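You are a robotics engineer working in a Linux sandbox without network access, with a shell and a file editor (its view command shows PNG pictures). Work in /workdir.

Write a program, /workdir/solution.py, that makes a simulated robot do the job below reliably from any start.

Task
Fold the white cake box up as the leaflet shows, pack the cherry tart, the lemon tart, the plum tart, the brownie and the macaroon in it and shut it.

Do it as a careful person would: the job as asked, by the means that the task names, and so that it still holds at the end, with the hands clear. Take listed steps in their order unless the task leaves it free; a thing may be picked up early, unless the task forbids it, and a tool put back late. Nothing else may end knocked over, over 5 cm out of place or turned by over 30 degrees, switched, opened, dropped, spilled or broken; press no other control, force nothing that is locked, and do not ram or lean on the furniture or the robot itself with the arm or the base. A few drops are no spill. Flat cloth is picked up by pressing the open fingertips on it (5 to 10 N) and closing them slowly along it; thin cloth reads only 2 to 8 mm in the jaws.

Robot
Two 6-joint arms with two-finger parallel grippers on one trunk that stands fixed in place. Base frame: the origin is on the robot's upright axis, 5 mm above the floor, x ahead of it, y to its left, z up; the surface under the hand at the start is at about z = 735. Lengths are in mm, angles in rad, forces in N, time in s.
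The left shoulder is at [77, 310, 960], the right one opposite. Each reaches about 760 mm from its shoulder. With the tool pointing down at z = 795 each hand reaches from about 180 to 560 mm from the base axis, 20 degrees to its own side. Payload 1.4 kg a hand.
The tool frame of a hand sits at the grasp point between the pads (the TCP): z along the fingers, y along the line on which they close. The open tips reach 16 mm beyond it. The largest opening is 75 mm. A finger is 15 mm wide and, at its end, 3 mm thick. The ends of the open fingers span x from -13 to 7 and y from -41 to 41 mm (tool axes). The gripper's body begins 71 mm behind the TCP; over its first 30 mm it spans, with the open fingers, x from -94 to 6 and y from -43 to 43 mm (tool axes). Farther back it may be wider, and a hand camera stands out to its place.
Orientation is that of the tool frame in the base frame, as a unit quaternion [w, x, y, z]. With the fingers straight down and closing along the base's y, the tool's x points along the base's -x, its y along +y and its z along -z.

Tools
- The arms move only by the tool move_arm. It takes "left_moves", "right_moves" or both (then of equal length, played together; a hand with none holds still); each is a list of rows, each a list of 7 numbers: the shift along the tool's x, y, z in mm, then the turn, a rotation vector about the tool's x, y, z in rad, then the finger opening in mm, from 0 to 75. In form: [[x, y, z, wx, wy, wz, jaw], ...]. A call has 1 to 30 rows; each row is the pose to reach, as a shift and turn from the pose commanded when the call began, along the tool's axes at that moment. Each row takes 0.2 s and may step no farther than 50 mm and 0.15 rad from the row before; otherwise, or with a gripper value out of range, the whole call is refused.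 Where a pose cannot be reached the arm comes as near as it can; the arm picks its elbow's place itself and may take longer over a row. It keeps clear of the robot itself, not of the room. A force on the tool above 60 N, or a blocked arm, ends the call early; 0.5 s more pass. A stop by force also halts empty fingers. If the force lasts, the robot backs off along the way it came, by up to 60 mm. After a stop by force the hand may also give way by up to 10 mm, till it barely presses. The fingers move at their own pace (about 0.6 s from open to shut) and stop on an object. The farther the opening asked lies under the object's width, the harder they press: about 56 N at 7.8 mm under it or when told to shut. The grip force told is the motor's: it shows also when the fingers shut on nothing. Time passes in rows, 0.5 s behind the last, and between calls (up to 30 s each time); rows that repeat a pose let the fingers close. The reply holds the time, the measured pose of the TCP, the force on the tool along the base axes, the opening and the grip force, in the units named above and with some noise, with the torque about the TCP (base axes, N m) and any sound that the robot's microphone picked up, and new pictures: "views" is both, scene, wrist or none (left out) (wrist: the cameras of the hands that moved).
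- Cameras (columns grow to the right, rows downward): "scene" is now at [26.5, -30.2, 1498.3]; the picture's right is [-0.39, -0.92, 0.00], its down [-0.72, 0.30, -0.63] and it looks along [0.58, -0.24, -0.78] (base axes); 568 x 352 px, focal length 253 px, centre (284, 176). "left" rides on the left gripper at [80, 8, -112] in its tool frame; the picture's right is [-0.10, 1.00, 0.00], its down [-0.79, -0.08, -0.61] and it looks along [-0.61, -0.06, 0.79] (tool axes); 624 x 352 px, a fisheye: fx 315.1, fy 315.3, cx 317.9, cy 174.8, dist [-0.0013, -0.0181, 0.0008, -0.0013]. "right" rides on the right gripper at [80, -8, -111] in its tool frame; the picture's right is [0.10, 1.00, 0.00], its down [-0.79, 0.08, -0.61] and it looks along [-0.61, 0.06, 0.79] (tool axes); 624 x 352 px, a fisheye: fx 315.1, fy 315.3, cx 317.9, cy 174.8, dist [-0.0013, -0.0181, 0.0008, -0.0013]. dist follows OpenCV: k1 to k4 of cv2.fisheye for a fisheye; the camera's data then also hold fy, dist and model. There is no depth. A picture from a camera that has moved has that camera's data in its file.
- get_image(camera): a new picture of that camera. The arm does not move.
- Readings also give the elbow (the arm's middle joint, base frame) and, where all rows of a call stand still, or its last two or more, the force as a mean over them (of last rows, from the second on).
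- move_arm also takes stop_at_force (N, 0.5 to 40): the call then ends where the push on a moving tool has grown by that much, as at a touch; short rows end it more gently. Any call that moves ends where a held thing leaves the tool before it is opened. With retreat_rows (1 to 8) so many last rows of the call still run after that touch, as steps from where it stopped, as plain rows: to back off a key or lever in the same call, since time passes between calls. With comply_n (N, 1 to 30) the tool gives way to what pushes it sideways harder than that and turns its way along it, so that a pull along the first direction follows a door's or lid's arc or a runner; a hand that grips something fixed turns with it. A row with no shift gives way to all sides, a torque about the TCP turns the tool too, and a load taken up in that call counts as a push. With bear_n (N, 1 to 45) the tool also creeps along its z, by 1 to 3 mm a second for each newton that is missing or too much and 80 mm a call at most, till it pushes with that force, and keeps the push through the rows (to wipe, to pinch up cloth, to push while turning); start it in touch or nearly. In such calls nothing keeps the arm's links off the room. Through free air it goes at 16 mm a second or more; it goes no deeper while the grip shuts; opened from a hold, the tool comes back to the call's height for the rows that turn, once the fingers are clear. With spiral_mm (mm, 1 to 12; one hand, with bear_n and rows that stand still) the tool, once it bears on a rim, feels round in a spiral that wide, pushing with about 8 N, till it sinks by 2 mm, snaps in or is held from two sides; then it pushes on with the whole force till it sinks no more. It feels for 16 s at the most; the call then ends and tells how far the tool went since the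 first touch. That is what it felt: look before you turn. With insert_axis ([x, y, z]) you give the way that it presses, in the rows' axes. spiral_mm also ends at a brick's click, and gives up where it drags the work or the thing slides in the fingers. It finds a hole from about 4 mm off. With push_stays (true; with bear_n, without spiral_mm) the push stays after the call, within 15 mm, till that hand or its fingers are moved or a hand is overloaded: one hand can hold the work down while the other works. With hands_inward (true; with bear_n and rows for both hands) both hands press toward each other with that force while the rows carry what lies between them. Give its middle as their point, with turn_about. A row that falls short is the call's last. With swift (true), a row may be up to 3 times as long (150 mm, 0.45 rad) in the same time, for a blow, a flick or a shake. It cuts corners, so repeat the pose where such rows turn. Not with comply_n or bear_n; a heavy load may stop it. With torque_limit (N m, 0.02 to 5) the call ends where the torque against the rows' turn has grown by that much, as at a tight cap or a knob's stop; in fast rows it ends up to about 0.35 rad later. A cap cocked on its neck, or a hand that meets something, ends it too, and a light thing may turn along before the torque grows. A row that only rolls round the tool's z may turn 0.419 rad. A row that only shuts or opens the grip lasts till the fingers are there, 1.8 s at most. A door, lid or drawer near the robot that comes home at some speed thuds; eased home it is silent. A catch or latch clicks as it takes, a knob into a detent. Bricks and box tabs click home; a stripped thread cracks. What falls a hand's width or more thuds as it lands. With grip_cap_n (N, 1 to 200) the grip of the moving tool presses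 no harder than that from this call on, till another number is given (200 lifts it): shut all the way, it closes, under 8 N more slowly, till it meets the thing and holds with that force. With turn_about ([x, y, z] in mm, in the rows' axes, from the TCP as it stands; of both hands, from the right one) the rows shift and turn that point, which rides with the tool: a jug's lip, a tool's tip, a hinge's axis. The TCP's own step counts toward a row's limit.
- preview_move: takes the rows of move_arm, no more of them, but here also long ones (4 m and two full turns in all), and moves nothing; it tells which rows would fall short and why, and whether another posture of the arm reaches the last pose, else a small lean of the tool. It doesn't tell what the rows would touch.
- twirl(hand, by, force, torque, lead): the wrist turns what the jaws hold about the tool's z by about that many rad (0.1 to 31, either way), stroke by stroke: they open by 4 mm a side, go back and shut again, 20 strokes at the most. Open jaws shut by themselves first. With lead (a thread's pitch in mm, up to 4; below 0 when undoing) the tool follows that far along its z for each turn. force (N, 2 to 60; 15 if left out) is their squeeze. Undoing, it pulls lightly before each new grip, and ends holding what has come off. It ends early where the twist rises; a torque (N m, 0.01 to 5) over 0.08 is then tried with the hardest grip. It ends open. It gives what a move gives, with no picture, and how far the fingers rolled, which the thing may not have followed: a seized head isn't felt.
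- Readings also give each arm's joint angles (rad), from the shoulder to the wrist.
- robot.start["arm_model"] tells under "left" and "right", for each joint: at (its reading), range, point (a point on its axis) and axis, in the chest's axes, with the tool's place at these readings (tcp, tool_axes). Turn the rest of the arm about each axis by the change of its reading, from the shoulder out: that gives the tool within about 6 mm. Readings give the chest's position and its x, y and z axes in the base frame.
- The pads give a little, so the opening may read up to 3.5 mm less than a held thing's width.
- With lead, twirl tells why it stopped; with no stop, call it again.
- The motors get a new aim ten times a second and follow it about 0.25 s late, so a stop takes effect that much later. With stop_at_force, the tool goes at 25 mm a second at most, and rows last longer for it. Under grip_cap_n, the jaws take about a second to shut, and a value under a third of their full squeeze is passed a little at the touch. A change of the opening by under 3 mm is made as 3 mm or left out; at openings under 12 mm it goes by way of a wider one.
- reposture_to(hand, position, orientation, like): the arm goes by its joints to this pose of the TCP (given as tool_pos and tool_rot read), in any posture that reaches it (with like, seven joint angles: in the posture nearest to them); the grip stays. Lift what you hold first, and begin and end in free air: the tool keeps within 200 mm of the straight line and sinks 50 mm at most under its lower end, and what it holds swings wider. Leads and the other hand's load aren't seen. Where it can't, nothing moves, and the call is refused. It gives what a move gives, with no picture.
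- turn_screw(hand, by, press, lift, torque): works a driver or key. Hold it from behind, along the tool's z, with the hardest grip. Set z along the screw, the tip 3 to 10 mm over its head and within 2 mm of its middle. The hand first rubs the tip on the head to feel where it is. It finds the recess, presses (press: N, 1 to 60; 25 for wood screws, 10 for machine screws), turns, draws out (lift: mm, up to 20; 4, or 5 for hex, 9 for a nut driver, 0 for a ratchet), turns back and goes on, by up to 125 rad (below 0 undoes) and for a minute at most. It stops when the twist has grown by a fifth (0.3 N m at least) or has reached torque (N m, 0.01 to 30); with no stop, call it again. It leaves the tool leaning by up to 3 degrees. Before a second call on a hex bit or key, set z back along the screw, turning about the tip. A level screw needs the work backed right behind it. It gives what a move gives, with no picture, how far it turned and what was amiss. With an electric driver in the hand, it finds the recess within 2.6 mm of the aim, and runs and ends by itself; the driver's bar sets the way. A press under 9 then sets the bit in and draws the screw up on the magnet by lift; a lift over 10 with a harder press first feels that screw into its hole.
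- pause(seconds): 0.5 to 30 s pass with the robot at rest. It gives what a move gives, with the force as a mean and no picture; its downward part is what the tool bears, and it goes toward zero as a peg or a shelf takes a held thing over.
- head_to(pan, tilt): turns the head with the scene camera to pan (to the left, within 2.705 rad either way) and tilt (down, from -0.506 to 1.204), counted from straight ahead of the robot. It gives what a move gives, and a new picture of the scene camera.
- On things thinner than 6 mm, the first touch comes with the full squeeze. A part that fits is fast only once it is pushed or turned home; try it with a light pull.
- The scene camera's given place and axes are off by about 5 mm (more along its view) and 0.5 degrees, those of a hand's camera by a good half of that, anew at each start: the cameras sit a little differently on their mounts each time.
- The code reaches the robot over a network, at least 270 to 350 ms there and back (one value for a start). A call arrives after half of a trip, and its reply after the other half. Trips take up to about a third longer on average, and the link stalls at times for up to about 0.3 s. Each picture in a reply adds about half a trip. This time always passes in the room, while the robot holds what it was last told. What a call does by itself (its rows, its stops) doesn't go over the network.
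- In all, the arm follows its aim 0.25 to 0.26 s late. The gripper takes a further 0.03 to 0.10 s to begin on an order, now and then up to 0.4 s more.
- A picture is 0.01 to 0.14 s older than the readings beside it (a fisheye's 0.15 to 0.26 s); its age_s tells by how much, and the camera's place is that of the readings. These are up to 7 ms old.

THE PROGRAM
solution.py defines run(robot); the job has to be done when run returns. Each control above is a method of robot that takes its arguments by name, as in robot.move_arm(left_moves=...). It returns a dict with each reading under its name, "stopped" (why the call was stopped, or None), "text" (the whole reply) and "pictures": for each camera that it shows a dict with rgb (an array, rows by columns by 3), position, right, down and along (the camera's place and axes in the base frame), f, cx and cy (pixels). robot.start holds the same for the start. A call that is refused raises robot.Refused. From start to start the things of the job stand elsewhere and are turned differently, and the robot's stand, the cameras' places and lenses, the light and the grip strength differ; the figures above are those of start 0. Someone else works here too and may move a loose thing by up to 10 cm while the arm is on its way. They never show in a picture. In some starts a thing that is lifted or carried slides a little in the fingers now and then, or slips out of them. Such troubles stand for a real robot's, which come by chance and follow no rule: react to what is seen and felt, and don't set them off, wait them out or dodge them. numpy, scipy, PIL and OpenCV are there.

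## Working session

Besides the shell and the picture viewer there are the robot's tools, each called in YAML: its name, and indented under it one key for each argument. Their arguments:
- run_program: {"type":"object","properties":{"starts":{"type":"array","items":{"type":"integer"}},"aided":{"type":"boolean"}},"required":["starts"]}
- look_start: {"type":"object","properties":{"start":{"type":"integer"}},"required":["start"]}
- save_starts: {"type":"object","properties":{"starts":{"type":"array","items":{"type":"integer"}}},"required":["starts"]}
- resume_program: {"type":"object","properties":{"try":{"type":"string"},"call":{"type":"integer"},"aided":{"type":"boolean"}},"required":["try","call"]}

Start 0 reads:
t: 0.0
left_tool_pos: [273.8, 445.4, 985.4]
left_tool_rot: [-0.001, 0.0, 1.0, 0.005]
left_ft_force: [0.7, -0.1, 0.5]
left_moment: [0.02, -0.06, 0.04]
left_gripper_width: 74.9
left_grasp_force: 0.1
left_joint angles: [-0.508, 0.087, 0.0, 1.714, 1.337, 1.581, -0.508]
left_elbow: [98.0, 321.0, 1223.1]
right_tool_pos: [305.0, -129.3, 993.3]
right_tool_rot: [-0.006, -0.003, 1.0, 0.001]
right_ft_force: [0.0, -1.2, -0.5]
right_moment: [-0.03, 0.0, -0.01]
right_gripper_width: 74.9
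right_grasp_force: 0.0
right_joint angles: [0.531, 0.255, 0.0, 1.487, 1.408, 1.564, 0.525]
right_elbow: [134.1, -255.7, 1216.1]
chest position: [-0.0, -0.2, 960.0]
chest axes: [[1.0, 0.0, 0.0], [0.0, 1.0, 0.0], [0.0, 0.0, 1.0]]
head pan, tilt: [-0.396, 0.887]
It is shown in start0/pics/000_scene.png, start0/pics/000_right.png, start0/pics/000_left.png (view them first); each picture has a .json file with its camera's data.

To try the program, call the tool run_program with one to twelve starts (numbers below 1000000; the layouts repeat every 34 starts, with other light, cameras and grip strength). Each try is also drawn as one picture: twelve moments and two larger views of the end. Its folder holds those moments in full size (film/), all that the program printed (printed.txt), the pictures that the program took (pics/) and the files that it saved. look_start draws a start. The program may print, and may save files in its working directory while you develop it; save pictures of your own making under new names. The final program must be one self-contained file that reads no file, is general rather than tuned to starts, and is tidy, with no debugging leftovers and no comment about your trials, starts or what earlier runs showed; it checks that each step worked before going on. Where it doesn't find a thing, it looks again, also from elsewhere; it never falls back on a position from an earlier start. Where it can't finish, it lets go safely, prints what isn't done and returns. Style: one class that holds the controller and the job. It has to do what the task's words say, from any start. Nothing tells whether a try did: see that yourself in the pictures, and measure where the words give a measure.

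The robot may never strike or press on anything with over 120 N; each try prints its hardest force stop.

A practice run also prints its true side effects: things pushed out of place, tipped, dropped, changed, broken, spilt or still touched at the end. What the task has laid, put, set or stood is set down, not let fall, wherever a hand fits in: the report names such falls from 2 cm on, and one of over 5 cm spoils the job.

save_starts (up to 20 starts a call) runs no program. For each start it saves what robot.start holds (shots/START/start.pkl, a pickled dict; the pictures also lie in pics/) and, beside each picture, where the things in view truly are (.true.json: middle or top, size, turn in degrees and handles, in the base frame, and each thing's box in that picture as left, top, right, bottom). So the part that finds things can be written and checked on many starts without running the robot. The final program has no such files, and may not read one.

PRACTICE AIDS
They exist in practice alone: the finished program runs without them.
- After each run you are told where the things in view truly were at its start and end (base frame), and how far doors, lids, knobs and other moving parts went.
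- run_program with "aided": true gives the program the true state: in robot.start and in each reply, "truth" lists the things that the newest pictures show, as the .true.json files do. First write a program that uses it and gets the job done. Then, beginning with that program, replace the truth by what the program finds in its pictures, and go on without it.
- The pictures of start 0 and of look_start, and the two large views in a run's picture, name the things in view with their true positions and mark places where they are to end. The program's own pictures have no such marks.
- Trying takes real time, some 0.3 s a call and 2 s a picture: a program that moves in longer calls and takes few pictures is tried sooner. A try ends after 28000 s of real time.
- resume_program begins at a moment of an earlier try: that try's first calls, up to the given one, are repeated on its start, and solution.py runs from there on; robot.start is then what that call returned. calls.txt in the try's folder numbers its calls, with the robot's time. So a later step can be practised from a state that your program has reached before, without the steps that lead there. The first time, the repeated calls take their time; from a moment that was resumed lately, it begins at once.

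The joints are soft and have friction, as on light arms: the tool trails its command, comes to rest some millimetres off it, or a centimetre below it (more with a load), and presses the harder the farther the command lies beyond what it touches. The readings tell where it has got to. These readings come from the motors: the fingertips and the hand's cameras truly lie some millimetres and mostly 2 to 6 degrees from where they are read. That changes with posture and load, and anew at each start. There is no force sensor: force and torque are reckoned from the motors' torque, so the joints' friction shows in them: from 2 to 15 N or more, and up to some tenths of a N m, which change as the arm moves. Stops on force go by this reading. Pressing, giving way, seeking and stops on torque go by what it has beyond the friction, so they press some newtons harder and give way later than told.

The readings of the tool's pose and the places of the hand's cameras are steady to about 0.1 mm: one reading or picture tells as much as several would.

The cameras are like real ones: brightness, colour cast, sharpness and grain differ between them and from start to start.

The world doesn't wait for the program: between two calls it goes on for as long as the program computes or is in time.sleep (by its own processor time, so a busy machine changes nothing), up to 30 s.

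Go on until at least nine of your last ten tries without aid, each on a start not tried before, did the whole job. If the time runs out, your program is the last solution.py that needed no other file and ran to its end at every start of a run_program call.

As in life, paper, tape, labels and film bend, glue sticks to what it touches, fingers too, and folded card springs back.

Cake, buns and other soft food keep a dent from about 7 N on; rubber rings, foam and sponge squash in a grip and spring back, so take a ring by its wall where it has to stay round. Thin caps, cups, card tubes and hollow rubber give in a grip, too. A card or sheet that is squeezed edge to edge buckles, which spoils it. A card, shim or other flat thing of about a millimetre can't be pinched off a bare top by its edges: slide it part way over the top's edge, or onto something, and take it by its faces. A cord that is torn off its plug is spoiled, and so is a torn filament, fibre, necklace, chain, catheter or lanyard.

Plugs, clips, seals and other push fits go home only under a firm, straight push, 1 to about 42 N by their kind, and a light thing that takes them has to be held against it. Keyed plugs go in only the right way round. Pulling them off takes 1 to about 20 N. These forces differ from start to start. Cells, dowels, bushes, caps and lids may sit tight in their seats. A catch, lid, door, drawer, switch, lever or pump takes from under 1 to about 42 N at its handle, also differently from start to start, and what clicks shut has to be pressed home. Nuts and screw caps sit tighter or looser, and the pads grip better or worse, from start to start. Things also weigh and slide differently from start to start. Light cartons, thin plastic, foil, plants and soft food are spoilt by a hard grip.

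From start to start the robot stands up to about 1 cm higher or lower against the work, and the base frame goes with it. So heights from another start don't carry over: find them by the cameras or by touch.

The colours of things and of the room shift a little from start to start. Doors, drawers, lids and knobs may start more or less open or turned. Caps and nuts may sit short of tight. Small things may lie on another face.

```bash
cd /workdir; ls -laR . | head -50; cat start0/pics/*.json; nproc; free -g; python3 -V
```

```text
.:
total 16
drwxr-xr-x  4 agent agent 4096 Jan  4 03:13 .
drwxr-xr-x 22 root  root  4096 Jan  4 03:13 ..
drwxr-xr-x  2 agent agent 4096 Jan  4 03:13 pics
drwxr-xr-x  3 agent agent 4096 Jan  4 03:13 start0

./pics:
total 8
drwxr-xr-x 2 agent agent 4096 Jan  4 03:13 .
drwxr-xr-x 4 agent agent 4096 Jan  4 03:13 ..

./start0:
total 12
drwxr-xr-x 3 agent agent 4096 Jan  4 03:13 .
drwxr-xr-x 4 agent agent 4096 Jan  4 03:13 ..
drwxr-xr-x 2 agent agent 4096 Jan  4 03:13 pics

./start0/pics:
total 908
drwxr-xr-x 2 agent agent   4096 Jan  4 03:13 .
drwxr-xr-x 3 agent agent   4096 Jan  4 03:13 ..
-rw-r--r-- 1 agent agent    274 Jan  1  1970 000_left.json
-rw-r--r-- 1 agent agent 337315 Jan  1  1970 000_left.png
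-rw-r--r-- 1 agent agent    274 Jan  1  1970 000_right.json
-rw-r--r-- 1 agent agent 279199 Jan  1  1970 000_right.png
-rw-r--r-- 1 agent agent    196 Jan  1  1970 000_scene.json
-rw-r--r-- 1 agent agent 283169 Jan  1  1970 000_scene.png
{"position": [192.9, 452.0, 1097.1], "right": [0.097, 0.9952, 0.0118], "down": [0.7906, -0.0842, 0.6066], "along": [0.6047, -0.0495, -0.7949], "f": 315.1, "cx": 317.9, "cy": 174.8, "fy": 315.3, "dist": [-0.0013, -0.0181, 0.0008, -0.0013], "model": "fisheye", "age_s": 0.196}{"position": [226.6, -136.3, 1104.8], "right": [-0.1032, 0.9947, 0.0044], "down": [0.7956, 0.0799, 0.6005], "along": [0.597, 0.0655, -0.7996], "f": 315.1, "cx": 317.9, "cy": 174.8, "fy": 315.3, "dist": [-0.0013, -0.0181, 0.0008, -0.0013], "model": "fisheye", "age_s": 0.159}{"position": [26.5, -30.2, 1498.3], "right": [-0.3853, -0.9228, 0.0], "down": [-0.7154, 0.2987, -0.6317], "along": [0.5829, -0.2434, -0.7752], "f": 253.4, "cx": 284.0, "cy": 176.0, "age_s": 0.122}2
               total        used        free      shared  buff/cache   available
Mem:               3           0           3           0           0           3
Swap:              0           0           0
Python 3.13.15
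```

View /workdir/start0/pics/000_scene.png

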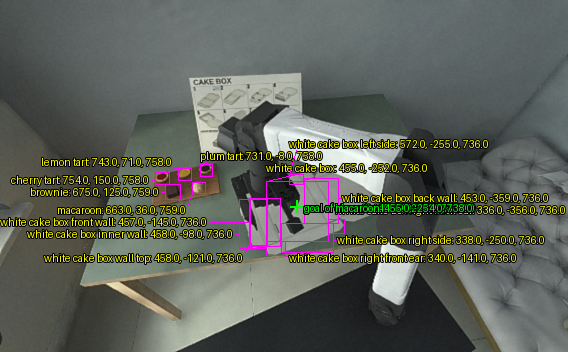

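View /workdir/start0/pics/000_right.png

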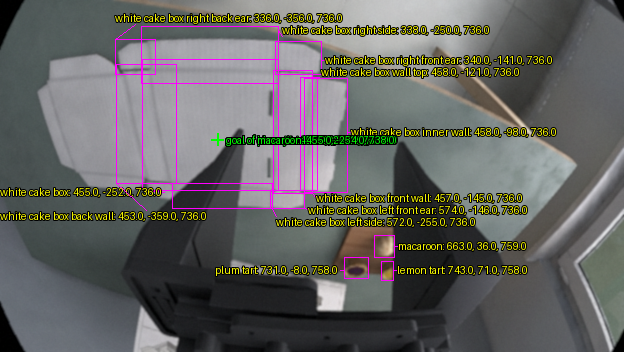

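View /workdir/start0/pics/000_left.png

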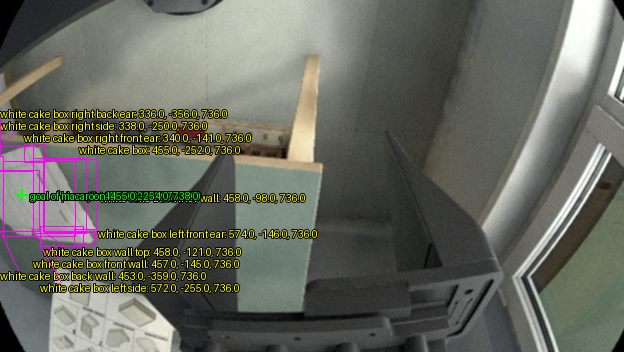

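save_starts:
  starts: [0,1,2,3,4,5,6,7,8,9,10,11,12,13,14,15,16,17,18,19]

```text
shots/0: start.pkl, pics/000_scene.true.json, pics/000_right.true.json, pics/000_left.true.json
shots/1: start.pkl, pics/000_scene.true.json, pics/000_right.true.json, pics/000_left.true.json
shots/2: start.pkl, pics/000_scene.true.json, pics/000_right.true.json, pics/000_left.true.json
shots/3: start.pkl, pics/000_scene.true.json, pics/000_right.true.json, pics/000_left.true.json
shots/4: start.pkl, pics/000_scene.true.json, pics/000_right.true.json, pics/000_left.true.json
shots/5: start.pkl, pics/000_scene.true.json, pics/000_right.true.json, pics/000_left.true.json
shots/6: start.pkl, pics/000_scene.true.json, pics/000_right.true.json, pics/000_left.true.json
shots/7: start.pkl, pics/000_scene.true.json, pics/000_right.true.json, pics/000_left.true.json
shots/8: start.pkl, pics/000_scene.true.json, pics/000_right.true.json, pics/000_left.true.json
shots/9: start.pkl, pics/000_scene.true.json, pics/000_right.true.json, pics/000_left.true.json
shots/10: start.pkl, pics/000_scene.true.json, pics/000_right.true.json, pics/000_left.true.json
shots/11: start.pkl, pics/000_scene.true.json, pics/000_right.true.json, pics/000_left.true.json
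shots/12: start.pkl, pics/000_scene.true.json, pics/000_right.true.json, pics/000_left.true.json
shots/13: start.pkl, pics/000_scene.true.json, pics/000_right.true.json, pics/000_left.true.json
shots/14: start.pkl, pics/000_scene.true.json, pics/000_right.true.json, pics/000_left.true.json
shots/15: start.pkl, pics/000_scene.true.json, pics/000_right.true.json, pics/000_left.true.json
shots/16: start.pkl, pics/000_scene.true.json, pics/000_right.true.json, pics/000_left.true.json
shots/17: start.pkl, pics/000_scene.true.json, pics/000_right.true.json, pics/000_left.true.json
shots/18: start.pkl, pics/000_scene.true.json, pics/000_right.true.json, pics/000_left.true.json
shots/19: start.pkl, pics/000_scene.true.json, pics/000_right.true.json, pics/000_left.true.json
```

save_starts:
  starts: [20,21,22,23,24,25,26,27,28,29,30,31,32,33]

```text
shots/20: start.pkl, pics/000_scene.true.json, pics/000_right.true.json, pics/000_left.true.json
shots/21: start.pkl, pics/000_scene.true.json, pics/000_right.true.json, pics/000_left.true.json
shots/22: start.pkl, pics/000_scene.true.json, pics/000_right.true.json, pics/000_left.true.json
shots/23: start.pkl, pics/000_scene.true.json, pics/000_right.true.json, pics/000_left.true.json
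shots/24: start.pkl, pics/000_scene.true.json, pics/000_right.true.json, pics/000_left.true.json
shots/25: start.pkl, pics/000_scene.true.json, pics/000_right.true.json, pics/000_left.true.json
shots/26: start.pkl, pics/000_scene.true.json, pics/000_right.true.json, pics/000_left.true.json
shots/27: start.pkl, pics/000_scene.true.json, pics/000_right.true.json, pics/000_left.true.json
shots/28: start.pkl, pics/000_scene.true.json, pics/000_right.true.json, pics/000_left.true.json
shots/29: start.pkl, pics/000_scene.true.json, pics/000_right.true.json, pics/000_left.true.json
shots/30: start.pkl, pics/000_scene.true.json, pics/000_right.true.json, pics/000_left.true.json
shots/31: start.pkl, pics/000_scene.true.json, pics/000_right.true.json, pics/000_left.true.json
shots/32: start.pkl, pics/000_scene.true.json, pics/000_right.true.json, pics/000_left.true.json
shots/33: start.pkl, pics/000_scene.true.json, pics/000_right.true.json, pics/000_left.true.json
```

```bash
cd /workdir; ls shots/0 shots/0/pics; python3 - <<'E'
import json,pickle
for c in ['scene','right']:
    d=json.load(open(f'shots/0/pics/000_{c}.true.json'))
    print(type(d))
    for t in (d if isinstance(d,list) else d.items()): print(t)
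s=pickle.load(open('shots/0/start.pkl','rb'))
for k,v in s.items():
    if k!='pictures': print(k,repr(v))
print({k:{a:(b if a!='rgb' else b.shape) for a,b in v.items()} for k,v in s['pictures'].items()})
E
pip list 2>/dev/null
```

```text
shots/0:
pics
start.pkl

shots/0/pics:
000_left.json
000_left.png
000_left.true.json
000_right.json
000_right.png
000_right.true.json
000_scene.json
000_scene.png
000_scene.true.json
<class 'dict'>
('time_s', 0.0)
('things', [{'name': 'white cake box', 'centre': [455.0, -252.0, 736.0], 'size': [193.0, 173.0, 3.0], 'yaw': 179.0, 'tilt': 0, 'foot_top_z': [735.0, 738.0], 'box': [266, 181, 328, 241]}, {'name': 'cherry tart', 'centre': [754.0, 150.0, 758.0], 'size': [46.0, 46.0, 22.0], 'yaw': 83.0, 'tilt': 0, 'foot_top_z': [747.0, 768.0], 'box': [155, 172, 169, 184]}, {'name': 'white cake box inside', 'top': [455.0, -254.0, 738.0], 'size': [166.0, 136.0], 'yaw': 179.0}, {'name': 'lemon tart', 'centre': [743.0, 71.0, 758.0], 'size': [46.0, 46.0, 22.0], 'yaw': 120.0, 'tilt': 0, 'foot_top_z': [747.0, 768.0], 'box': [178, 168, 191, 180]}, {'name': 'plum tart', 'centre': [731.0, -8.0, 758.0], 'size': [46.0, 46.0, 22.0], 'yaw': 157.0, 'tilt': 0, 'foot_top_z': [747.0, 768.0], 'box': [200, 164, 212, 176]}, {'name': 'brownie', 'centre': [675.0, 125.0, 759.0], 'size': [40.0, 40.0, 24.0], 'yaw': 91.0, 'tilt': 0, 'foot_top_z': [747.0, 771.0], 'box': [165, 184, 180, 199]}, {'name': 'macaroon', 'centre': [663.0, 36.0, 759.0], 'size': [42.0, 42.0, 25.0], 'yaw': 83.0, 'tilt': 0, 'foot_top_z': [747.0, 772.0], 'box': [192, 182, 205, 193]}, {'name': 'white cake box right front ear', 'centre': [340.0, -141.0, 736.0], 'handles': [[345.0, -121.0, 736.0]], 'moves': 'turns', 'axis': [1.0, -0.02, 0.0], 'pivot': [339.0, -167.0, 736.0], 'now': 0.0, 'shut_open': [90.0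, 0.0], 'box': [266, 241, 285, 255]}, {'name': 'white cake box right side', 'centre': [338.0, -250.0, 736.0], 'moves': 'turns', 'axis': [0.02, 1.0, 0.0], 'pivot': [359.0, -250.0, 736.0], 'now': 0.0, 'shut_open': [90.0, 0.0], 'box': [281, 223, 333, 252]}, {'name': 'white cake box wall top', 'centre': [458.0, -121.0, 736.0], 'moves': 'turns', 'axis': [1.0, -0.02, 0.0], 'pivot': [458.0, -125.0, 736.0], 'now': -0.0, 'shut_open': [90.0, 0.0], 'box': [249, 199, 267, 245]}, {'name': 'white cake box front wall', 'centre': [457.0, -145.0, 736.0], 'moves': 'turns', 'axis': [1.0, -0.02, 0.0], 'pivot': [457.0, -166.0, 736.0], 'now': -0.0, 'shut_open': [90.0, 0.0], 'box': [250, 198, 280, 246]}, {'name': 'white cake box inner wall', 'centre': [458.0, -98.0, 736.0], 'handles': [[459.0, -86.0, 736.0]], 'moves': 'turns', 'axis': [1.0, -0.02, 0.0], 'pivot': [458.0, -118.0, 736.0], 'now': 0.0, 'shut_open': [90.0, 0.0], 'box': [239, 199, 266, 248]}, {'name': 'white cake box right back ear', 'centre': [336.0, -356.0, 736.0], 'handles': [[340.0, -374.0, 736.0]], 'moves': 'turns', 'axis': [-1.0, 0.02, 0.0], 'pivot': [336.0, -333.0, 736.0], 'now': 0.0, 'shut_open': [90.0, 0.0], 'box': [328, 219, 344, 233]}, {'name': 'white cake box left front ear', 'centre': [574.0, -146.0, 736.0], 'handles': [[566.0, -126.0, 736.0]], 'moves': 'turns', 'axis': [1.0, -0.02, 0.0], 'pivot': [575.0, -171.0, 736.0], 'now': 0.0, 'shut_open': [90.0, 0.0]}, {'name': 'white cake box back wall', 'centre': [453.0, -359.0, 736.0], 'moves': 'turns', 'axis': [-1.0, 0.02, 0.0], 'pivot': [453.0, -339.0, 736.0], 'now': -0.0, 'shut_open': [90.0, 0.0], 'box': [304, 178, 338, 223]}, {'name': 'white cake box left side', 'centre': [572.0, -255.0, 736.0], 'moves': 'turns', 'axis': [-0.02, -1.0, 0.0], 'pivot': [552.0, -254.0, 736.0],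 'now': 0.0, 'shut_open': [90.0, 0.0], 'box': [289, 174, 303, 184]}])
<class 'dict'>
('time_s', 0.0)
('things', [{'name': 'white cake box', 'centre': [455.0, -252.0, 736.0], 'size': [193.0, 173.0, 3.0], 'yaw': 179.0, 'tilt': 0, 'foot_top_z': [735.0, 738.0], 'box': [142, 59, 278, 190]}, {'name': 'cherry tart', 'centre': [754.0, 150.0, 758.0], 'size': [46.0, 46.0, 22.0], 'yaw': 83.0, 'tilt': 0, 'foot_top_z': [747.0, 768.0]}, {'name': 'white cake box inside', 'top': [455.0, -254.0, 738.0], 'size': [166.0, 136.0], 'yaw': 179.0}, {'name': 'lemon tart', 'centre': [743.0, 71.0, 758.0], 'size': [46.0, 46.0, 22.0], 'yaw': 120.0, 'tilt': 0, 'foot_top_z': [747.0, 768.0], 'box': [381, 261, 393, 280]}, {'name': 'plum tart', 'centre': [731.0, -8.0, 758.0], 'size': [46.0, 46.0, 22.0], 'yaw': 157.0, 'tilt': 0, 'foot_top_z': [747.0, 768.0], 'box': [344, 257, 368, 278]}, {'name': 'brownie', 'centre': [675.0, 125.0, 759.0], 'size': [40.0, 40.0, 24.0], 'yaw': 91.0, 'tilt': 0, 'foot_top_z': [747.0, 771.0]}, {'name': 'macaroon', 'centre': [663.0, 36.0, 759.0], 'size': [42.0, 42.0, 25.0], 'yaw': 83.0, 'tilt': 0, 'foot_top_z': [747.0, 772.0], 'box': [374, 235, 394, 257]}, {'name': 'white cake box right front ear', 'centre': [340.0, -141.0, 736.0], 'handles': [[345.0, -121.0, 736.0]], 'moves': 'turns', 'axis': [1.0, -0.02, 0.0], 'pivot': [339.0, -167.0, 736.0], 'now': 0.0, 'shut_open': [90.0, 0.0], 'box': [275, 41, 321, 74]}, {'name': 'white cake box right side', 'centre': [338.0, -250.0, 736.0], 'moves': 'turns', 'axis': [0.02, 1.0, 0.0], 'pivot': [359.0, -250.0, 736.0], 'now': 0.0, 'shut_open': [90.0, 0.0], 'box': [141, 26, 278, 83]}, {'name': 'white cake box wall top', 'centre': [458.0, -121.0, 736.0], 'moves': 'turns', 'axis': [1.0, -0.02, 0.0], 'pivot': [458.0, -125.0, 736.0], 'now': -0.0,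 'shut_open': [90.0, 0.0], 'box': [300, 77, 317, 190]}, {'name': 'white cake box front wall', 'centre': [457.0, -145.0, 736.0], 'moves': 'turns', 'axis': [1.0, -0.02, 0.0], 'pivot': [457.0, -166.0, 736.0], 'now': -0.0, 'shut_open': [90.0, 0.0], 'box': [273, 70, 312, 193]}, {'name': 'white cake box inner wall', 'centre': [458.0, -98.0, 736.0], 'handles': [[459.0, -86.0, 736.0]], 'moves': 'turns', 'axis': [1.0, -0.02, 0.0], 'pivot': [458.0, -118.0, 736.0], 'now': 0.0, 'shut_open': [90.0, 0.0], 'box': [304, 78, 347, 192]}, {'name': 'white cake box right back ear', 'centre': [336.0, -356.0, 736.0], 'handles': [[340.0, -374.0, 736.0]], 'moves': 'turns', 'axis': [-1.0, 0.02, 0.0], 'pivot': [336.0, -333.0, 736.0], 'now': 0.0, 'shut_open': [90.0, 0.0], 'box': [115, 39, 155, 74]}, {'name': 'white cake box left front ear', 'centre': [574.0, -146.0, 736.0], 'handles': [[566.0, -126.0, 736.0]], 'moves': 'turns', 'axis': [1.0, -0.02, 0.0], 'pivot': [575.0, -171.0, 736.0], 'now': 0.0, 'shut_open': [90.0, 0.0], 'box': [270, 190, 304, 208]}, {'name': 'white cake box back wall', 'centre': [453.0, -359.0, 736.0], 'moves': 'turns', 'axis': [-1.0, 0.02, 0.0], 'pivot': [453.0, -339.0, 736.0], 'now': -0.0, 'shut_open': [90.0, 0.0], 'box': [116, 64, 176, 183]}, {'name': 'white cake box left side', 'centre': [572.0, -255.0, 736.0], 'moves': 'turns', 'axis': [-0.02, -1.0, 0.0], 'pivot': [552.0, -254.0, 736.0], 'now': 0.0, 'shut_open': [90.0, 0.0], 'box': [172, 183, 272, 208]}])
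stopped None
text 't: 0.0\nleft_tool_pos: [273.8, 445.4, 985.4]\nleft_tool_rot: [-0.001, 0.0, 1.0, 0.005]\nleft_ft_force: [0.7, -0.1, 0.5]\nleft_moment: [0.02, -0.06, 0.04]\nleft_gripper_width: 74.9\nleft_grasp_force: 0.1\nleft_joint angles: [-0.508, 0.087, 0.0, 1.714, 1.337, 1.581, -0.508]\nleft_elbow: [98.0, 321.0, 1223.1]\nright_tool_pos: [305.0, -129.3, 993.3]\nright_tool_rot: [-0.006, -0.003, 1.0, 0.001]\nright_ft_force: [0.0, -1.2, -0.5]\nright_moment: [-0.03, 0.0, -0.01]\nright_gripper_width: 74.9\nright_grasp_force: 0.0\nright_joint angles: [0.531, 0.255, 0.0, 1.487, 1.408, 1.564, 0.525]\nright_elbow: [134.1, -255.7, 1216.1]\nchest position: [-0.0, -0.2, 960.0]\nchest axes: [[1.0, 0.0, 0.0], [0.0, 1.0, 0.0], [0.0, 0.0, 1.0]]\nhead pan, tilt: [-0.396, 0.887]'
t 0.0
left_tool_pos [273.8, 445.4, 985.4]
left_tool_rot [-0.001, 0.0, 1.0, 0.005]
left_ft_force [0.7, -0.1, 0.5]
left_moment [0.02, -0.06, 0.04]
left_gripper_width 74.9
left_grasp_force 0.1
left_joint angles [-0.508, 0.087, 0.0, 1.714, 1.337, 1.581, -0.508]
left_elbow [98.0, 321.0, 1223.1]
right_tool_pos [305.0, -129.3, 993.3]
right_tool_rot [-0.006, -0.003, 1.0, 0.001]
right_ft_force [0.0, -1.2, -0.5]
right_moment [-0.03, 0.0, -0.01]
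right_gripper_width 74.9
right_grasp_force 0.0
right_joint angles [0.531, 0.255, 0.0, 1.487, 1.408, 1.564, 0.525]
right_elbow [134.1, -255.7, 1216.1]
chest position [-0.0, -0.2, 960.0]
chest axes [[1.0, 0.0, 0.0], [0.0, 1.0, 0.0], [0.0, 0.0, 1.0]]
head pan, tilt [-0.396, 0.887]
arm_model {'left': {'at': [-0.50772, 0.08727, 0.0, 1.71374, 1.33745, 1.58092, -0.50772], 'range': [[-2.58309, 3.01942], [-1.53589, 2.05949], [0.0, 0.0], [0.03491, 3.05433], [-1.53589, 1.53589], [0.03491, 3.10669], [-2.05949, 2.05949]], 'point': [[60.0, 300.0, -40.9], [77.5, 309.7, 0.0], [77.5, 309.7, 0.0], [97.6, 320.9, 263.0], [318.0, 443.5, 265.5], [352.7, 462.8, 191.6], [318.1, 444.0, 156.2]], 'axis': [[0.0, 0.0, -1.0], [-0.4861, 0.8739, 0.0], [0.0, 0.0, 0.0], [-0.4861, 0.8739, 0.0], [-0.4861, 0.8739, 0.0], [0.8739, 0.4861, 0.0031], [0.0022, -0.0103, 0.9999]], 'slides': [False, False, False, False, False, False, False], 'tcp': [273.8, 445.4, 25.3], 'tool_axes': [[-1.0, 0.0, 0.0022], [0.0, 0.9999, 0.0103], [-0.0022, 0.0103, -0.9999]]}, 'right': {'at': [0.53075, 0.25412, 0.0, 1.48772, 1.40935, 1.56416, 0.52517], 'range': [[-2.58309, 3.01942], [-1.53589, 2.05949], [0.0, 0.0], [0.03491, 3.05433], [-1.53589, 1.53589], [0.03491, 3.10669], [-2.05949, 2.05949]], 'point': [[60.0, -300.0, -40.9], [77.2, -289.9, 0.0], [77.2, -289.9, 0.0], [134.5, -256.3, 255.5], [351.5, -128.9, 273.0], [384.9, -109.3, 198.6], [350.5, -129.2, 163.7]], 'axis': [[0.0, 0.0, 1.0], [-0.5062, 0.8624, 0.0], [0.0, 0.0, 0.0], [-0.5062, 0.8624, 0.0], [-0.5062, 0.8624, 0.0], [-0.8624, -0.5062, 0.0095], [-0.0116, 0.0009, -0.9999]], 'slides': [False, False, False, False, False, False, False], 'tcp': [305.0, -129.3, 33.2], 'tool_axes': [[-0.9999, -0.0055, 0.0116], [-0.0055, 1.0, 0.001], [-0.0116, 0.0009, -0.9999]]}}
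{'scene': {'position': array([  26.5,  -30.2, 1498.3]), 'right': array([-0.3853, -0.9228,  0.    ]), 'down': array([-0.7154,  0.2987, -0.6317]), 'along': array([ 0.5829, -0.2434, -0.7752]), 'f': 253.4, 'cx': 284.0, 'cy': 176.0, 'age_s': 0.122, 'rgb': (352, 568, 3)}, 'right': {'position': array([ 226.6, -136.3, 1104.8]), 'right': array([-0.1032,  0.9947,  0.0044]), 'down': array([0.7956, 0.0799, 0.6005]), 'along': array([ 0.597 ,  0.0655, -0.7996]), 'f': 315.1, 'cx': 317.9, 'cy': 174.8, 'fy': 315.3, 'dist': array([-0.0013, -0.0181,  0.0008, -0.0013]), 'model': 'fisheye', 'age_s': 0.159, 'rgb': (352, 624, 3)}, 'left': {'position': array([ 192.9,  452. , 1097.1]), 'right': array([0.097 , 0.9952, 0.0118]), 'down': array([ 0.7906, -0.0842,  0.6066]), 'along': array([ 0.6047, -0.0495, -0.7949]), 'f': 315.1, 'cx': 317.9, 'cy': 174.8, 'fy': 315.3, 'dist': array([-0.0013, -0.0181,  0.0008, -0.0013]), 'model': 'fisheye', 'age_s': 0.196, 'rgb': (352, 624, 3)}}
```

```bash
cd /workdir; python3 - <<'E'
import json,pickle,numpy as np
from PIL import Image
for s in range(34):
    th={}
    for c in ['scene','right','left']:
        d=json.load(open(f'shots/{s}/pics/000_{c}.true.json'))
        for t in d['things']: th[t['name']]=t
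    st=pickle.load(open(f'shots/{s}/start.pkl','rb'))
    b=th.get('white cake box')
    print(s,'box',b['centre'],b['size'],b['yaw'],'| head',st['head pan, tilt'],'R',st['right_tool_pos'],'L',st['left_tool_pos'])
    print('     ',[(n[:3],t['centre'],t['size'][0],t['yaw']) for n,t in th.items() if 'box' not in n])
    if s<1: print(list(th))
ims=[Image.open(f'shots/{s}/pics/000_scene.png') for s in range(34)]
for k in range(3):
    W=Image.new('RGB',(568*3,352*4))
    for i,im in enumerate(ims[k*12:k*12+12]): W.paste(im,(568*(i%3),352*(i//3)))
    W.save(f'/tmp/m{k}.png')
E
```

```text
0 box [455.0, -252.0, 736.0] [193.0, 173.0, 3.0] 179.0 | head [-0.396, 0.887] R [305.0, -129.3, 993.3] L [273.8, 445.4, 985.4]
      [('che', [754.0, 150.0, 758.0], 46.0, 83.0), ('lem', [743.0, 71.0, 758.0], 46.0, 120.0), ('plu', [731.0, -8.0, 758.0], 46.0, 157.0), ('bro', [675.0, 125.0, 759.0], 40.0, 91.0), ('mac', [663.0, 36.0, 759.0], 42.0, 83.0)]
['white cake box', 'cherry tart', 'white cake box inside', 'lemon tart', 'plum tart', 'brownie', 'macaroon', 'white cake box right front ear', 'white cake box right side', 'white cake box wall top', 'white cake box front wall', 'white cake box inner wall', 'white cake box right back ear', 'white cake box left front ear', 'white cake box back wall', 'white cake box left side']
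1 box [507.0, -183.0, 744.0] [193.0, 173.0, 3.0] -161.0 | head [-0.143, 1.045] R [265.2, -68.2, 1014.9] L [339.7, 203.8, 982.1]
      [('che', [500.0, 230.0, 765.0], 46.0, 52.0), ('lem', [450.0, 168.0, 765.0], 46.0, 89.0), ('plu', [400.0, 106.0, 765.0], 46.0, 126.0), ('bro', [420.0, 249.0, 766.0], 40.0, 60.0), ('mac', [363.0, 179.0, 767.0], 42.0, 52.0), ('coo', [421.0, 191.0, 748.0], 150.0, 142.0)]
2 box [365.0, -83.0, 747.0] [193.0, 173.0, 3.0] -158.0 | head [0.054, 1.117] R [271.5, -14.4, 961.0] L [212.9, 510.6, 961.8]
      [('che', [521.0, 304.0, 768.0], 46.0, 77.0), ('lem', [502.0, 226.0, 768.0], 46.0, 114.0), ('plu', [484.0, 148.0, 768.0], 46.0, 151.0), ('bro', [440.0, 286.0, 769.0], 40.0, 85.0), ('mac', [419.0, 199.0, 770.0], 42.0, 77.0)]
3 box [359.0, -301.0, 733.0] [193.0, 173.0, 3.0] -158.0 | head [-0.332, 1.105] R [287.9, -168.2, 1002.5] L [319.4, 93.1, 948.2]
      [('che', [356.0, 164.0, 754.0], 46.0, 152.0), ('lem', [426.0, 126.0, 754.0], 46.0, -171.0), ('plu', [496.0, 88.0, 754.0], 46.0, -134.0), ('bro', [352.0, 82.0, 755.0], 40.0, 160.0), ('mac', [431.0, 39.0, 756.0], 42.0, 152.0), ('coo', [409.0, 94.0, 737.0], 150.0, -118.0)]
4 box [488.0, -15.0, 742.0] [193.0, 173.0, 3.0] 171.0 | head [0.347, 1.007] R [271.1, -31.0, 955.0] L [187.7, 523.9, 1029.5]
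      [('che', [450.0, 364.0, 763.0], 46.0, 177.0), ('lem', [530.0, 359.0, 763.0], 46.0, -146.0), ('plu', [609.0, 355.0, 763.0], 46.0, -109.0), ('bro', [481.0, 288.0, 764.0], 40.0, -175.0), ('mac', [571.0, 282.0, 765.0], 42.0, 177.0)]
5 box [427.0, -176.0, 751.0] [193.0, 173.0, 3.0] -161.0 | head [-0.024, 1.066] R [259.0, -87.2, 1020.9] L [248.7, 484.0, 963.7]
      [('che', [368.0, 200.0, 773.0], 46.0, 180.0), ('lem', [448.0, 199.0, 773.0], 46.0, -143.0), ('plu', [528.0, 198.0, 773.0], 46.0, -106.0), ('bro', [403.0, 125.0, 774.0], 40.0, -172.0), ('mac', [493.0, 124.0, 774.0], 42.0, 180.0)]
6 box [469.0, -120.0, 745.0] [193.0, 173.0, 3.0] -170.0 | head [0.272, 0.923] R [266.9, -54.8, 958.5] L [277.8, 573.2, 960.0]
      [('che', [451.0, 229.0, 767.0], 46.0, -153.0), ('lem', [523.0, 265.0, 767.0], 46.0, -116.0), ('plu', [595.0, 300.0, 767.0], 46.0, -79.0), ('bro', [516.0, 178.0, 768.0], 40.0, -145.0), ('mac', [597.0, 218.0, 768.0], 42.0, -153.0)]
7 box [479.0, -308.0, 739.0] [193.0, 173.0, 3.0] 160.0 | head [-0.504, 0.817] R [320.7, -226.1, 952.1] L [357.0, 479.0, 952.0]
      [('che', [716.0, 109.0, 760.0], 46.0, 78.0), ('lem', [697.0, 31.0, 760.0], 46.0, 115.0), ('plu', [679.0, -47.0, 760.0], 46.0, 152.0), ('bro', [635.0, 91.0, 761.0], 40.0, 86.0), ('mac', [615.0, 3.0, 762.0], 42.0, 78.0)]
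8 box [514.0, -183.0, 751.0] [193.0, 173.0, 3.0] 151.0 | head [-0.272, 1.0] R [265.4, -60.0, 964.4] L [241.5, 484.5, 963.3]
      [('che', [535.0, 235.0, 772.0], 46.0, 88.0), ('lem', [531.0, 155.0, 772.0], 46.0, 125.0), ('plu', [527.0, 75.0, 772.0], 46.0, 162.0), ('bro', [459.0, 203.0, 773.0], 40.0, 96.0), ('mac', [454.0, 113.0, 774.0], 42.0, 88.0), ('coo', [494.0, 157.0, 755.0], 150.0, 178.0)]
9 box [487.0, -250.0, 750.0] [193.0, 173.0, 3.0] 11.0 | head [-0.394, 1.136] R [302.4, -136.2, 964.8] L [262.4, 465.3, 962.5]
      [('che', [608.0, 114.0, 771.0], 46.0, -7.0), ('lem', [529.0, 125.0, 771.0], 46.0, 30.0), ('plu', [450.0, 135.0, 771.0], 46.0, 67.0), ('bro', [582.0, 193.0, 773.0], 40.0, 1.0), ('mac', [493.0, 204.0, 773.0], 42.0, -7.0)]
10 box [452.0, -123.0, 748.0] [193.0, 173.0, 3.0] 157.0 | head [0.115, 1.028] R [259.0, -87.5, 1012.1] L [327.7, 223.0, 998.3]
      [('che', [595.0, 181.0, 769.0], 46.0, 13.0), ('lem', [517.0, 164.0, 769.0], 46.0, 50.0), ('plu', [439.0, 146.0, 769.0], 46.0, 87.0), ('bro', [544.0, 246.0, 770.0], 40.0, 21.0), ('mac', [456.0, 226.0, 771.0], 42.0, 13.0), ('coo', [509.0, 200.0, 752.0], 150.0, 103.0)]
11 box [515.0, -235.0, 741.0] [193.0, 173.0, 3.0] 164.0 | head [-0.234, 1.089] R [304.9, -134.9, 1002.7] L [268.5, 457.4, 953.2]
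      [('che', [423.0, 113.0, 763.0], 46.0, -157.0), ('lem', [497.0, 143.0, 763.0], 46.0, -120.0), ('plu', [571.0, 173.0, 763.0], 46.0, -83.0), ('bro', [484.0, 58.0, 764.0], 40.0, -149.0), ('mac', [567.0, 91.0, 764.0], 42.0, -157.0), ('coo', [511.0, 109.0, 746.0], 150.0, -67.0)]
12 box [457.0, -122.0, 743.0] [193.0, 173.0, 3.0] 158.0 | head [-0.058, 1.098] R [268.1, -51.6, 993.4] L [340.4, 300.3, 984.3]
      [('che', [433.0, 292.0, 765.0], 46.0, 67.0), ('lem', [400.0, 219.0, 765.0], 46.0, 104.0), ('plu', [368.0, 146.0, 765.0], 46.0, 141.0), ('bro', [350.0, 290.0, 766.0], 40.0, 75.0), ('mac', [314.0, 208.0, 766.0], 42.0, 67.0), ('coo', [366.0, 234.0, 748.0], 150.0, 157.0)]
13 box [376.0, -135.0, 747.0] [193.0, 173.0, 3.0] -179.0 | head [0.12, 1.124] R [273.1, -22.4, 959.9] L [284.7, 272.6, 981.0]
      [('che', [300.0, 186.0, 768.0], 46.0, -110.0), ('lem', [328.0, 261.0, 768.0], 46.0, -73.0), ('plu', [356.0, 336.0, 768.0], 46.0, -36.0), ('bro', [383.0, 194.0, 769.0], 40.0, -102.0), ('mac', [414.0, 279.0, 770.0], 42.0, -110.0), ('coo', [363.0, 249.0, 751.0], 150.0, -20.0)]
14 box [394.0, -280.0, 737.0] [193.0, 173.0, 3.0] 165.0 | head [-0.333, 1.089] R [293.8, -156.1, 993.8] L [297.0, 152.7, 987.2]
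      [('che', [428.0, 33.0, 758.0], 46.0, -72.0), ('lem', [405.0, 109.0, 758.0], 46.0, -35.0), ('plu', [381.0, 186.0, 758.0], 46.0, 2.0), ('bro', [489.0, 89.0, 759.0], 40.0, -64.0), ('mac', [462.0, 175.0, 760.0], 42.0, -72.0), ('coo', [440.0, 121.0, 741.0], 150.0, 18.0)]
15 box [378.0, -174.0, 751.0] [193.0, 173.0, 3.0] 145.0 | head [0.038, 1.115] R [306.0, -130.8, 964.2] L [300.4, 145.0, 994.6]
      [('che', [509.0, 173.0, 772.0], 46.0, 37.0), ('lem', [444.0, 126.0, 772.0], 46.0, 74.0), ('plu', [380.0, 78.0, 772.0], 46.0, 111.0), ('bro', [436.0, 212.0, 773.0], 40.0, 45.0), ('mac', [363.0, 158.0, 774.0], 42.0, 37.0), ('coo', [422.0, 155.0, 755.0], 150.0, 127.0)]
16 box [495.0, -22.0, 750.0] [193.0, 173.0, 3.0] -178.0 | head [0.182, 1.089] R [271.4, 30.4, 963.5] L [179.0, 528.2, 985.9]
      [('che', [531.0, 290.0, 771.0], 46.0, -25.0), ('lem', [460.0, 325.0, 771.0], 46.0, 12.0), ('plu', [388.0, 360.0, 771.0], 46.0, 49.0), ('bro', [532.0, 373.0, 772.0], 40.0, -17.0), ('mac', [451.0, 412.0, 773.0], 42.0, -25.0)]
17 box [407.0, -139.0, 737.0] [193.0, 173.0, 3.0] -177.0 | head [0.145, 1.07] R [270.3, -44.6, 951.1] L [234.0, 493.5, 997.4]
      [('che', [449.0, 129.0, 758.0], 46.0, -96.0), ('lem', [458.0, 208.0, 758.0], 46.0, -59.0), ('plu', [467.0, 288.0, 758.0], 46.0, -22.0), ('bro', [527.0, 156.0, 759.0], 40.0, -88.0), ('mac', [537.0, 245.0, 760.0], 42.0, -96.0)]
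18 box [329.0, -169.0, 743.0] [193.0, 173.0, 3.0] -171.0 | head [-0.262, 1.103] R [265.9, -62.9, 1008.3] L [305.9, 549.0, 957.4]
      [('che', [475.0, 95.0, 765.0], 46.0, -101.0), ('lem', [491.0, 173.0, 765.0], 46.0, -64.0), ('plu', [508.0, 251.0, 765.0], 46.0, -27.0), ('bro', [556.0, 115.0, 766.0], 40.0, -93.0), ('mac', [574.0, 203.0, 766.0], 42.0, -101.0)]
19 box [480.0, -255.0, 745.0] [193.0, 173.0, 3.0] 159.0 | head [-0.175, 1.014] R [309.5, -122.6, 959.3] L [333.9, 207.7, 958.9]
      [('che', [415.0, 105.0, 767.0], 46.0, -130.0), ('lem', [467.0, 166.0, 767.0], 46.0, -93.0), ('plu', [520.0, 226.0, 767.0], 46.0, -56.0), ('bro', [495.0, 84.0, 768.0], 40.0, -122.0), ('mac', [554.0, 152.0, 768.0], 42.0, -130.0), ('coo', [496.0, 142.0, 750.0], 150.0, -40.0)]
20 box [417.0, -49.0, 747.0] [193.0, 173.0, 3.0] -174.0 | head [0.201, 1.087] R [273.0, 0.3, 960.7] L [298.8, 258.0, 1002.8]
      [('che', [408.0, 350.0, 768.0], 46.0, 107.0), ('lem', [430.0, 273.0, 768.0], 46.0, 144.0), ('plu', [453.0, 196.0, 768.0], 46.0, -179.0), ('bro', [346.0, 294.0, 770.0], 40.0, 115.0), ('mac', [372.0, 208.0, 770.0], 42.0, 107.0), ('coo', [395.0, 262.0, 752.0], 150.0, -163.0)]
21 box [526.0, -194.0, 732.0] [193.0, 173.0, 3.0] 161.0 | head [-0.075, 0.988] R [320.7, -93.0, 946.1] L [359.3, 235.4, 945.9]
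      [('che', [592.0, 184.0, 754.0], 46.0, 26.0), ('lem', [519.0, 151.0, 754.0], 46.0, 63.0), ('plu', [447.0, 117.0, 754.0], 46.0, 100.0), ('bro', [528.0, 237.0, 755.0], 40.0, 34.0), ('mac', [446.0, 199.0, 755.0], 42.0, 26.0), ('coo', [503.0, 184.0, 737.0], 150.0, 116.0)]
22 box [452.0, 43.0, 740.0] [193.0, 173.0, 3.0] 165.0 | head [0.339, 1.044] R [268.9, 46.6, 953.1] L [306.3, 463.1, 953.4]
      [('che', [435.0, 278.0, 761.0], 46.0, -17.0), ('lem', [358.0, 302.0, 761.0], 46.0, 20.0), ('plu', [282.0, 326.0, 761.0], 46.0, 57.0), ('bro', [423.0, 360.0, 762.0], 40.0, -9.0), ('mac', [337.0, 387.0, 763.0], 42.0, -17.0), ('coo', [369.0, 337.0, 744.0], 150.0, 73.0)]
23 box [480.0, -284.0, 743.0] [193.0, 173.0, 3.0] 166.0 | head [-0.003, 1.042] R [314.4, -103.1, 955.7] L [263.9, 463.9, 954.6]
      [('che', [494.0, 191.0, 764.0], 46.0, 84.0), ('lem', [485.0, 111.0, 764.0], 46.0, 121.0), ('plu', [476.0, 32.0, 764.0], 46.0, 158.0), ('bro', [416.0, 164.0, 765.0], 40.0, 92.0), ('mac', [406.0, 74.0, 766.0], 42.0, 84.0), ('coo', [448.0, 115.0, 747.0], 150.0, 174.0)]
24 box [458.0, -119.0, 751.0] [193.0, 173.0, 3.0] 168.0 | head [0.021, 1.096] R [271.8, -8.5, 964.8] L [319.2, 233.4, 964.6]
      [('che', [326.0, 176.0, 773.0], 46.0, -88.0), ('lem', [324.0, 256.0, 773.0], 46.0, -51.0), ('plu', [322.0, 336.0, 773.0], 46.0, -14.0), ('bro', [400.0, 214.0, 774.0], 40.0, -80.0), ('mac', [398.0, 304.0, 774.0], 42.0, -88.0), ('coo', [361.0, 257.0, 756.0], 150.0, 2.0)]
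25 box [487.0, -136.0, 745.0] [193.0, 173.0, 3.0] 157.0 | head [-0.087, 0.885] R [315.5, -104.6, 959.1] L [321.2, 230.0, 992.4]
      [('che', [609.0, 199.0, 767.0], 46.0, 9.0), ('lem', [530.0, 187.0, 767.0], 46.0, 46.0), ('plu', [451.0, 175.0, 767.0], 46.0, 83.0), ('bro', [563.0, 267.0, 768.0], 40.0, 17.0), ('mac', [474.0, 254.0, 768.0], 42.0, 9.0), ('coo', [524.0, 224.0, 750.0], 150.0, 99.0)]
26 box [478.0, -201.0, 739.0] [193.0, 173.0, 3.0] -165.0 | head [-0.01, 1.141] R [318.6, -96.5, 975.6] L [249.2, 479.1, 1011.5]
      [('che', [501.0, 255.0, 760.0], 46.0, 151.0), ('lem', [570.0, 216.0, 760.0], 46.0, -172.0), ('plu', [640.0, 176.0, 760.0], 46.0, -135.0), ('bro', [495.0, 173.0, 761.0], 40.0, 159.0), ('mac', [573.0, 128.0, 762.0], 42.0, 151.0)]
27 box [490.0, 3.0, 751.0] [193.0, 173.0, 3.0] -142.0 | head [0.264, 1.011] R [272.6, 4.6, 966.3] L [295.5, 356.4, 1012.3]
      [('che', [563.0, 430.0, 773.0], 46.0, 101.0), ('lem', [577.0, 351.0, 773.0], 46.0, 138.0), ('plu', [591.0, 273.0, 773.0], 46.0, 175.0), ('bro', [496.0, 381.0, 774.0], 40.0, 109.0), ('mac', [512.0, 293.0, 774.0], 42.0, 101.0), ('coo', [541.0, 344.0, 756.0], 150.0, -169.0)]
28 box [420.0, -83.0, 749.0] [193.0, 173.0, 3.0] -165.0 | head [0.332, 1.094] R [273.4, -7.8, 962.5] L [341.4, 241.9, 963.4]
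      [('che', [314.0, 300.0, 771.0], 46.0, 163.0), ('lem', [390.0, 276.0, 771.0], 46.0, -160.0), ('plu', [466.0, 252.0, 771.0], 46.0, -123.0), ('bro', [325.0, 218.0, 772.0], 40.0, 171.0), ('mac', [411.0, 191.0, 772.0], 42.0, 163.0), ('coo', [379.0, 241.0, 754.0], 150.0, -107.0)]
29 box [478.0, -219.0, 743.0] [193.0, 173.0, 3.0] 169.0 | head [-0.019, 1.018] R [257.6, -91.3, 1017.5] L [314.8, 535.8, 956.9]
      [('che', [523.0, 82.0, 765.0], 46.0, -128.0), ('lem', [573.0, 145.0, 765.0], 46.0, -91.0), ('plu', [623.0, 207.0, 765.0], 46.0, -54.0), ('bro', [604.0, 63.0, 766.0], 40.0, -120.0), ('mac', [660.0, 134.0, 766.0], 42.0, -128.0)]
30 box [485.0, -19.0, 738.0] [193.0, 173.0, 3.0] -168.0 | head [0.354, 1.028] R [271.8, 14.2, 952.6] L [268.9, 289.6, 1014.6]
      [('che', [411.0, 355.0, 759.0], 46.0, 155.0), ('lem', [483.0, 320.0, 759.0], 46.0, -168.0), ('plu', [555.0, 286.0, 759.0], 46.0, -131.0), ('bro', [411.0, 272.0, 761.0], 40.0, 163.0), ('mac', [492.0, 233.0, 761.0], 42.0, 155.0), ('coo', [468.0, 287.0, 743.0], 150.0, -115.0)]
31 box [410.0, -6.0, 733.0] [193.0, 173.0, 3.0] -164.0 | head [0.476, 1.14] R [270.6, 1.5, 945.6] L [267.4, 362.0, 1011.8]
      [('che', [317.0, 404.0, 754.0], 46.0, 107.0), ('lem', [339.0, 327.0, 754.0], 46.0, 144.0), ('plu', [361.0, 250.0, 754.0], 46.0, -179.0), ('bro', [255.0, 349.0, 755.0], 40.0, 115.0), ('mac', [280.0, 262.0, 756.0], 42.0, 107.0), ('coo', [304.0, 316.0, 737.0], 150.0, -163.0)]
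32 box [437.0, -156.0, 745.0] [193.0, 173.0, 3.0] -154.0 | head [0.017, 1.059] R [262.5, -68.2, 1006.5] L [341.4, 195.8, 958.9]
      [('che', [516.0, 118.0, 767.0], 46.0, 8.0), ('lem', [436.0, 108.0, 767.0], 46.0, 45.0), ('plu', [357.0, 97.0, 767.0], 46.0, 82.0), ('bro', [471.0, 187.0, 768.0], 40.0, 16.0), ('mac', [381.0, 176.0, 768.0], 42.0, 8.0), ('coo', [431.0, 144.0, 750.0], 150.0, 98.0)]
33 box [479.0, -208.0, 740.0] [193.0, 173.0, 3.0] 158.0 | head [0.035, 1.028] R [309.5, -116.7, 953.8] L [308.8, 122.8, 954.1]
      [('che', [729.0, 100.0, 761.0], 46.0, 14.0), ('lem', [651.0, 82.0, 761.0], 46.0, 51.0), ('plu', [573.0, 64.0, 761.0], 46.0, 88.0), ('bro', [677.0, 164.0, 763.0], 40.0, 22.0), ('mac', [589.0, 144.0, 763.0], 42.0, 14.0)]
```

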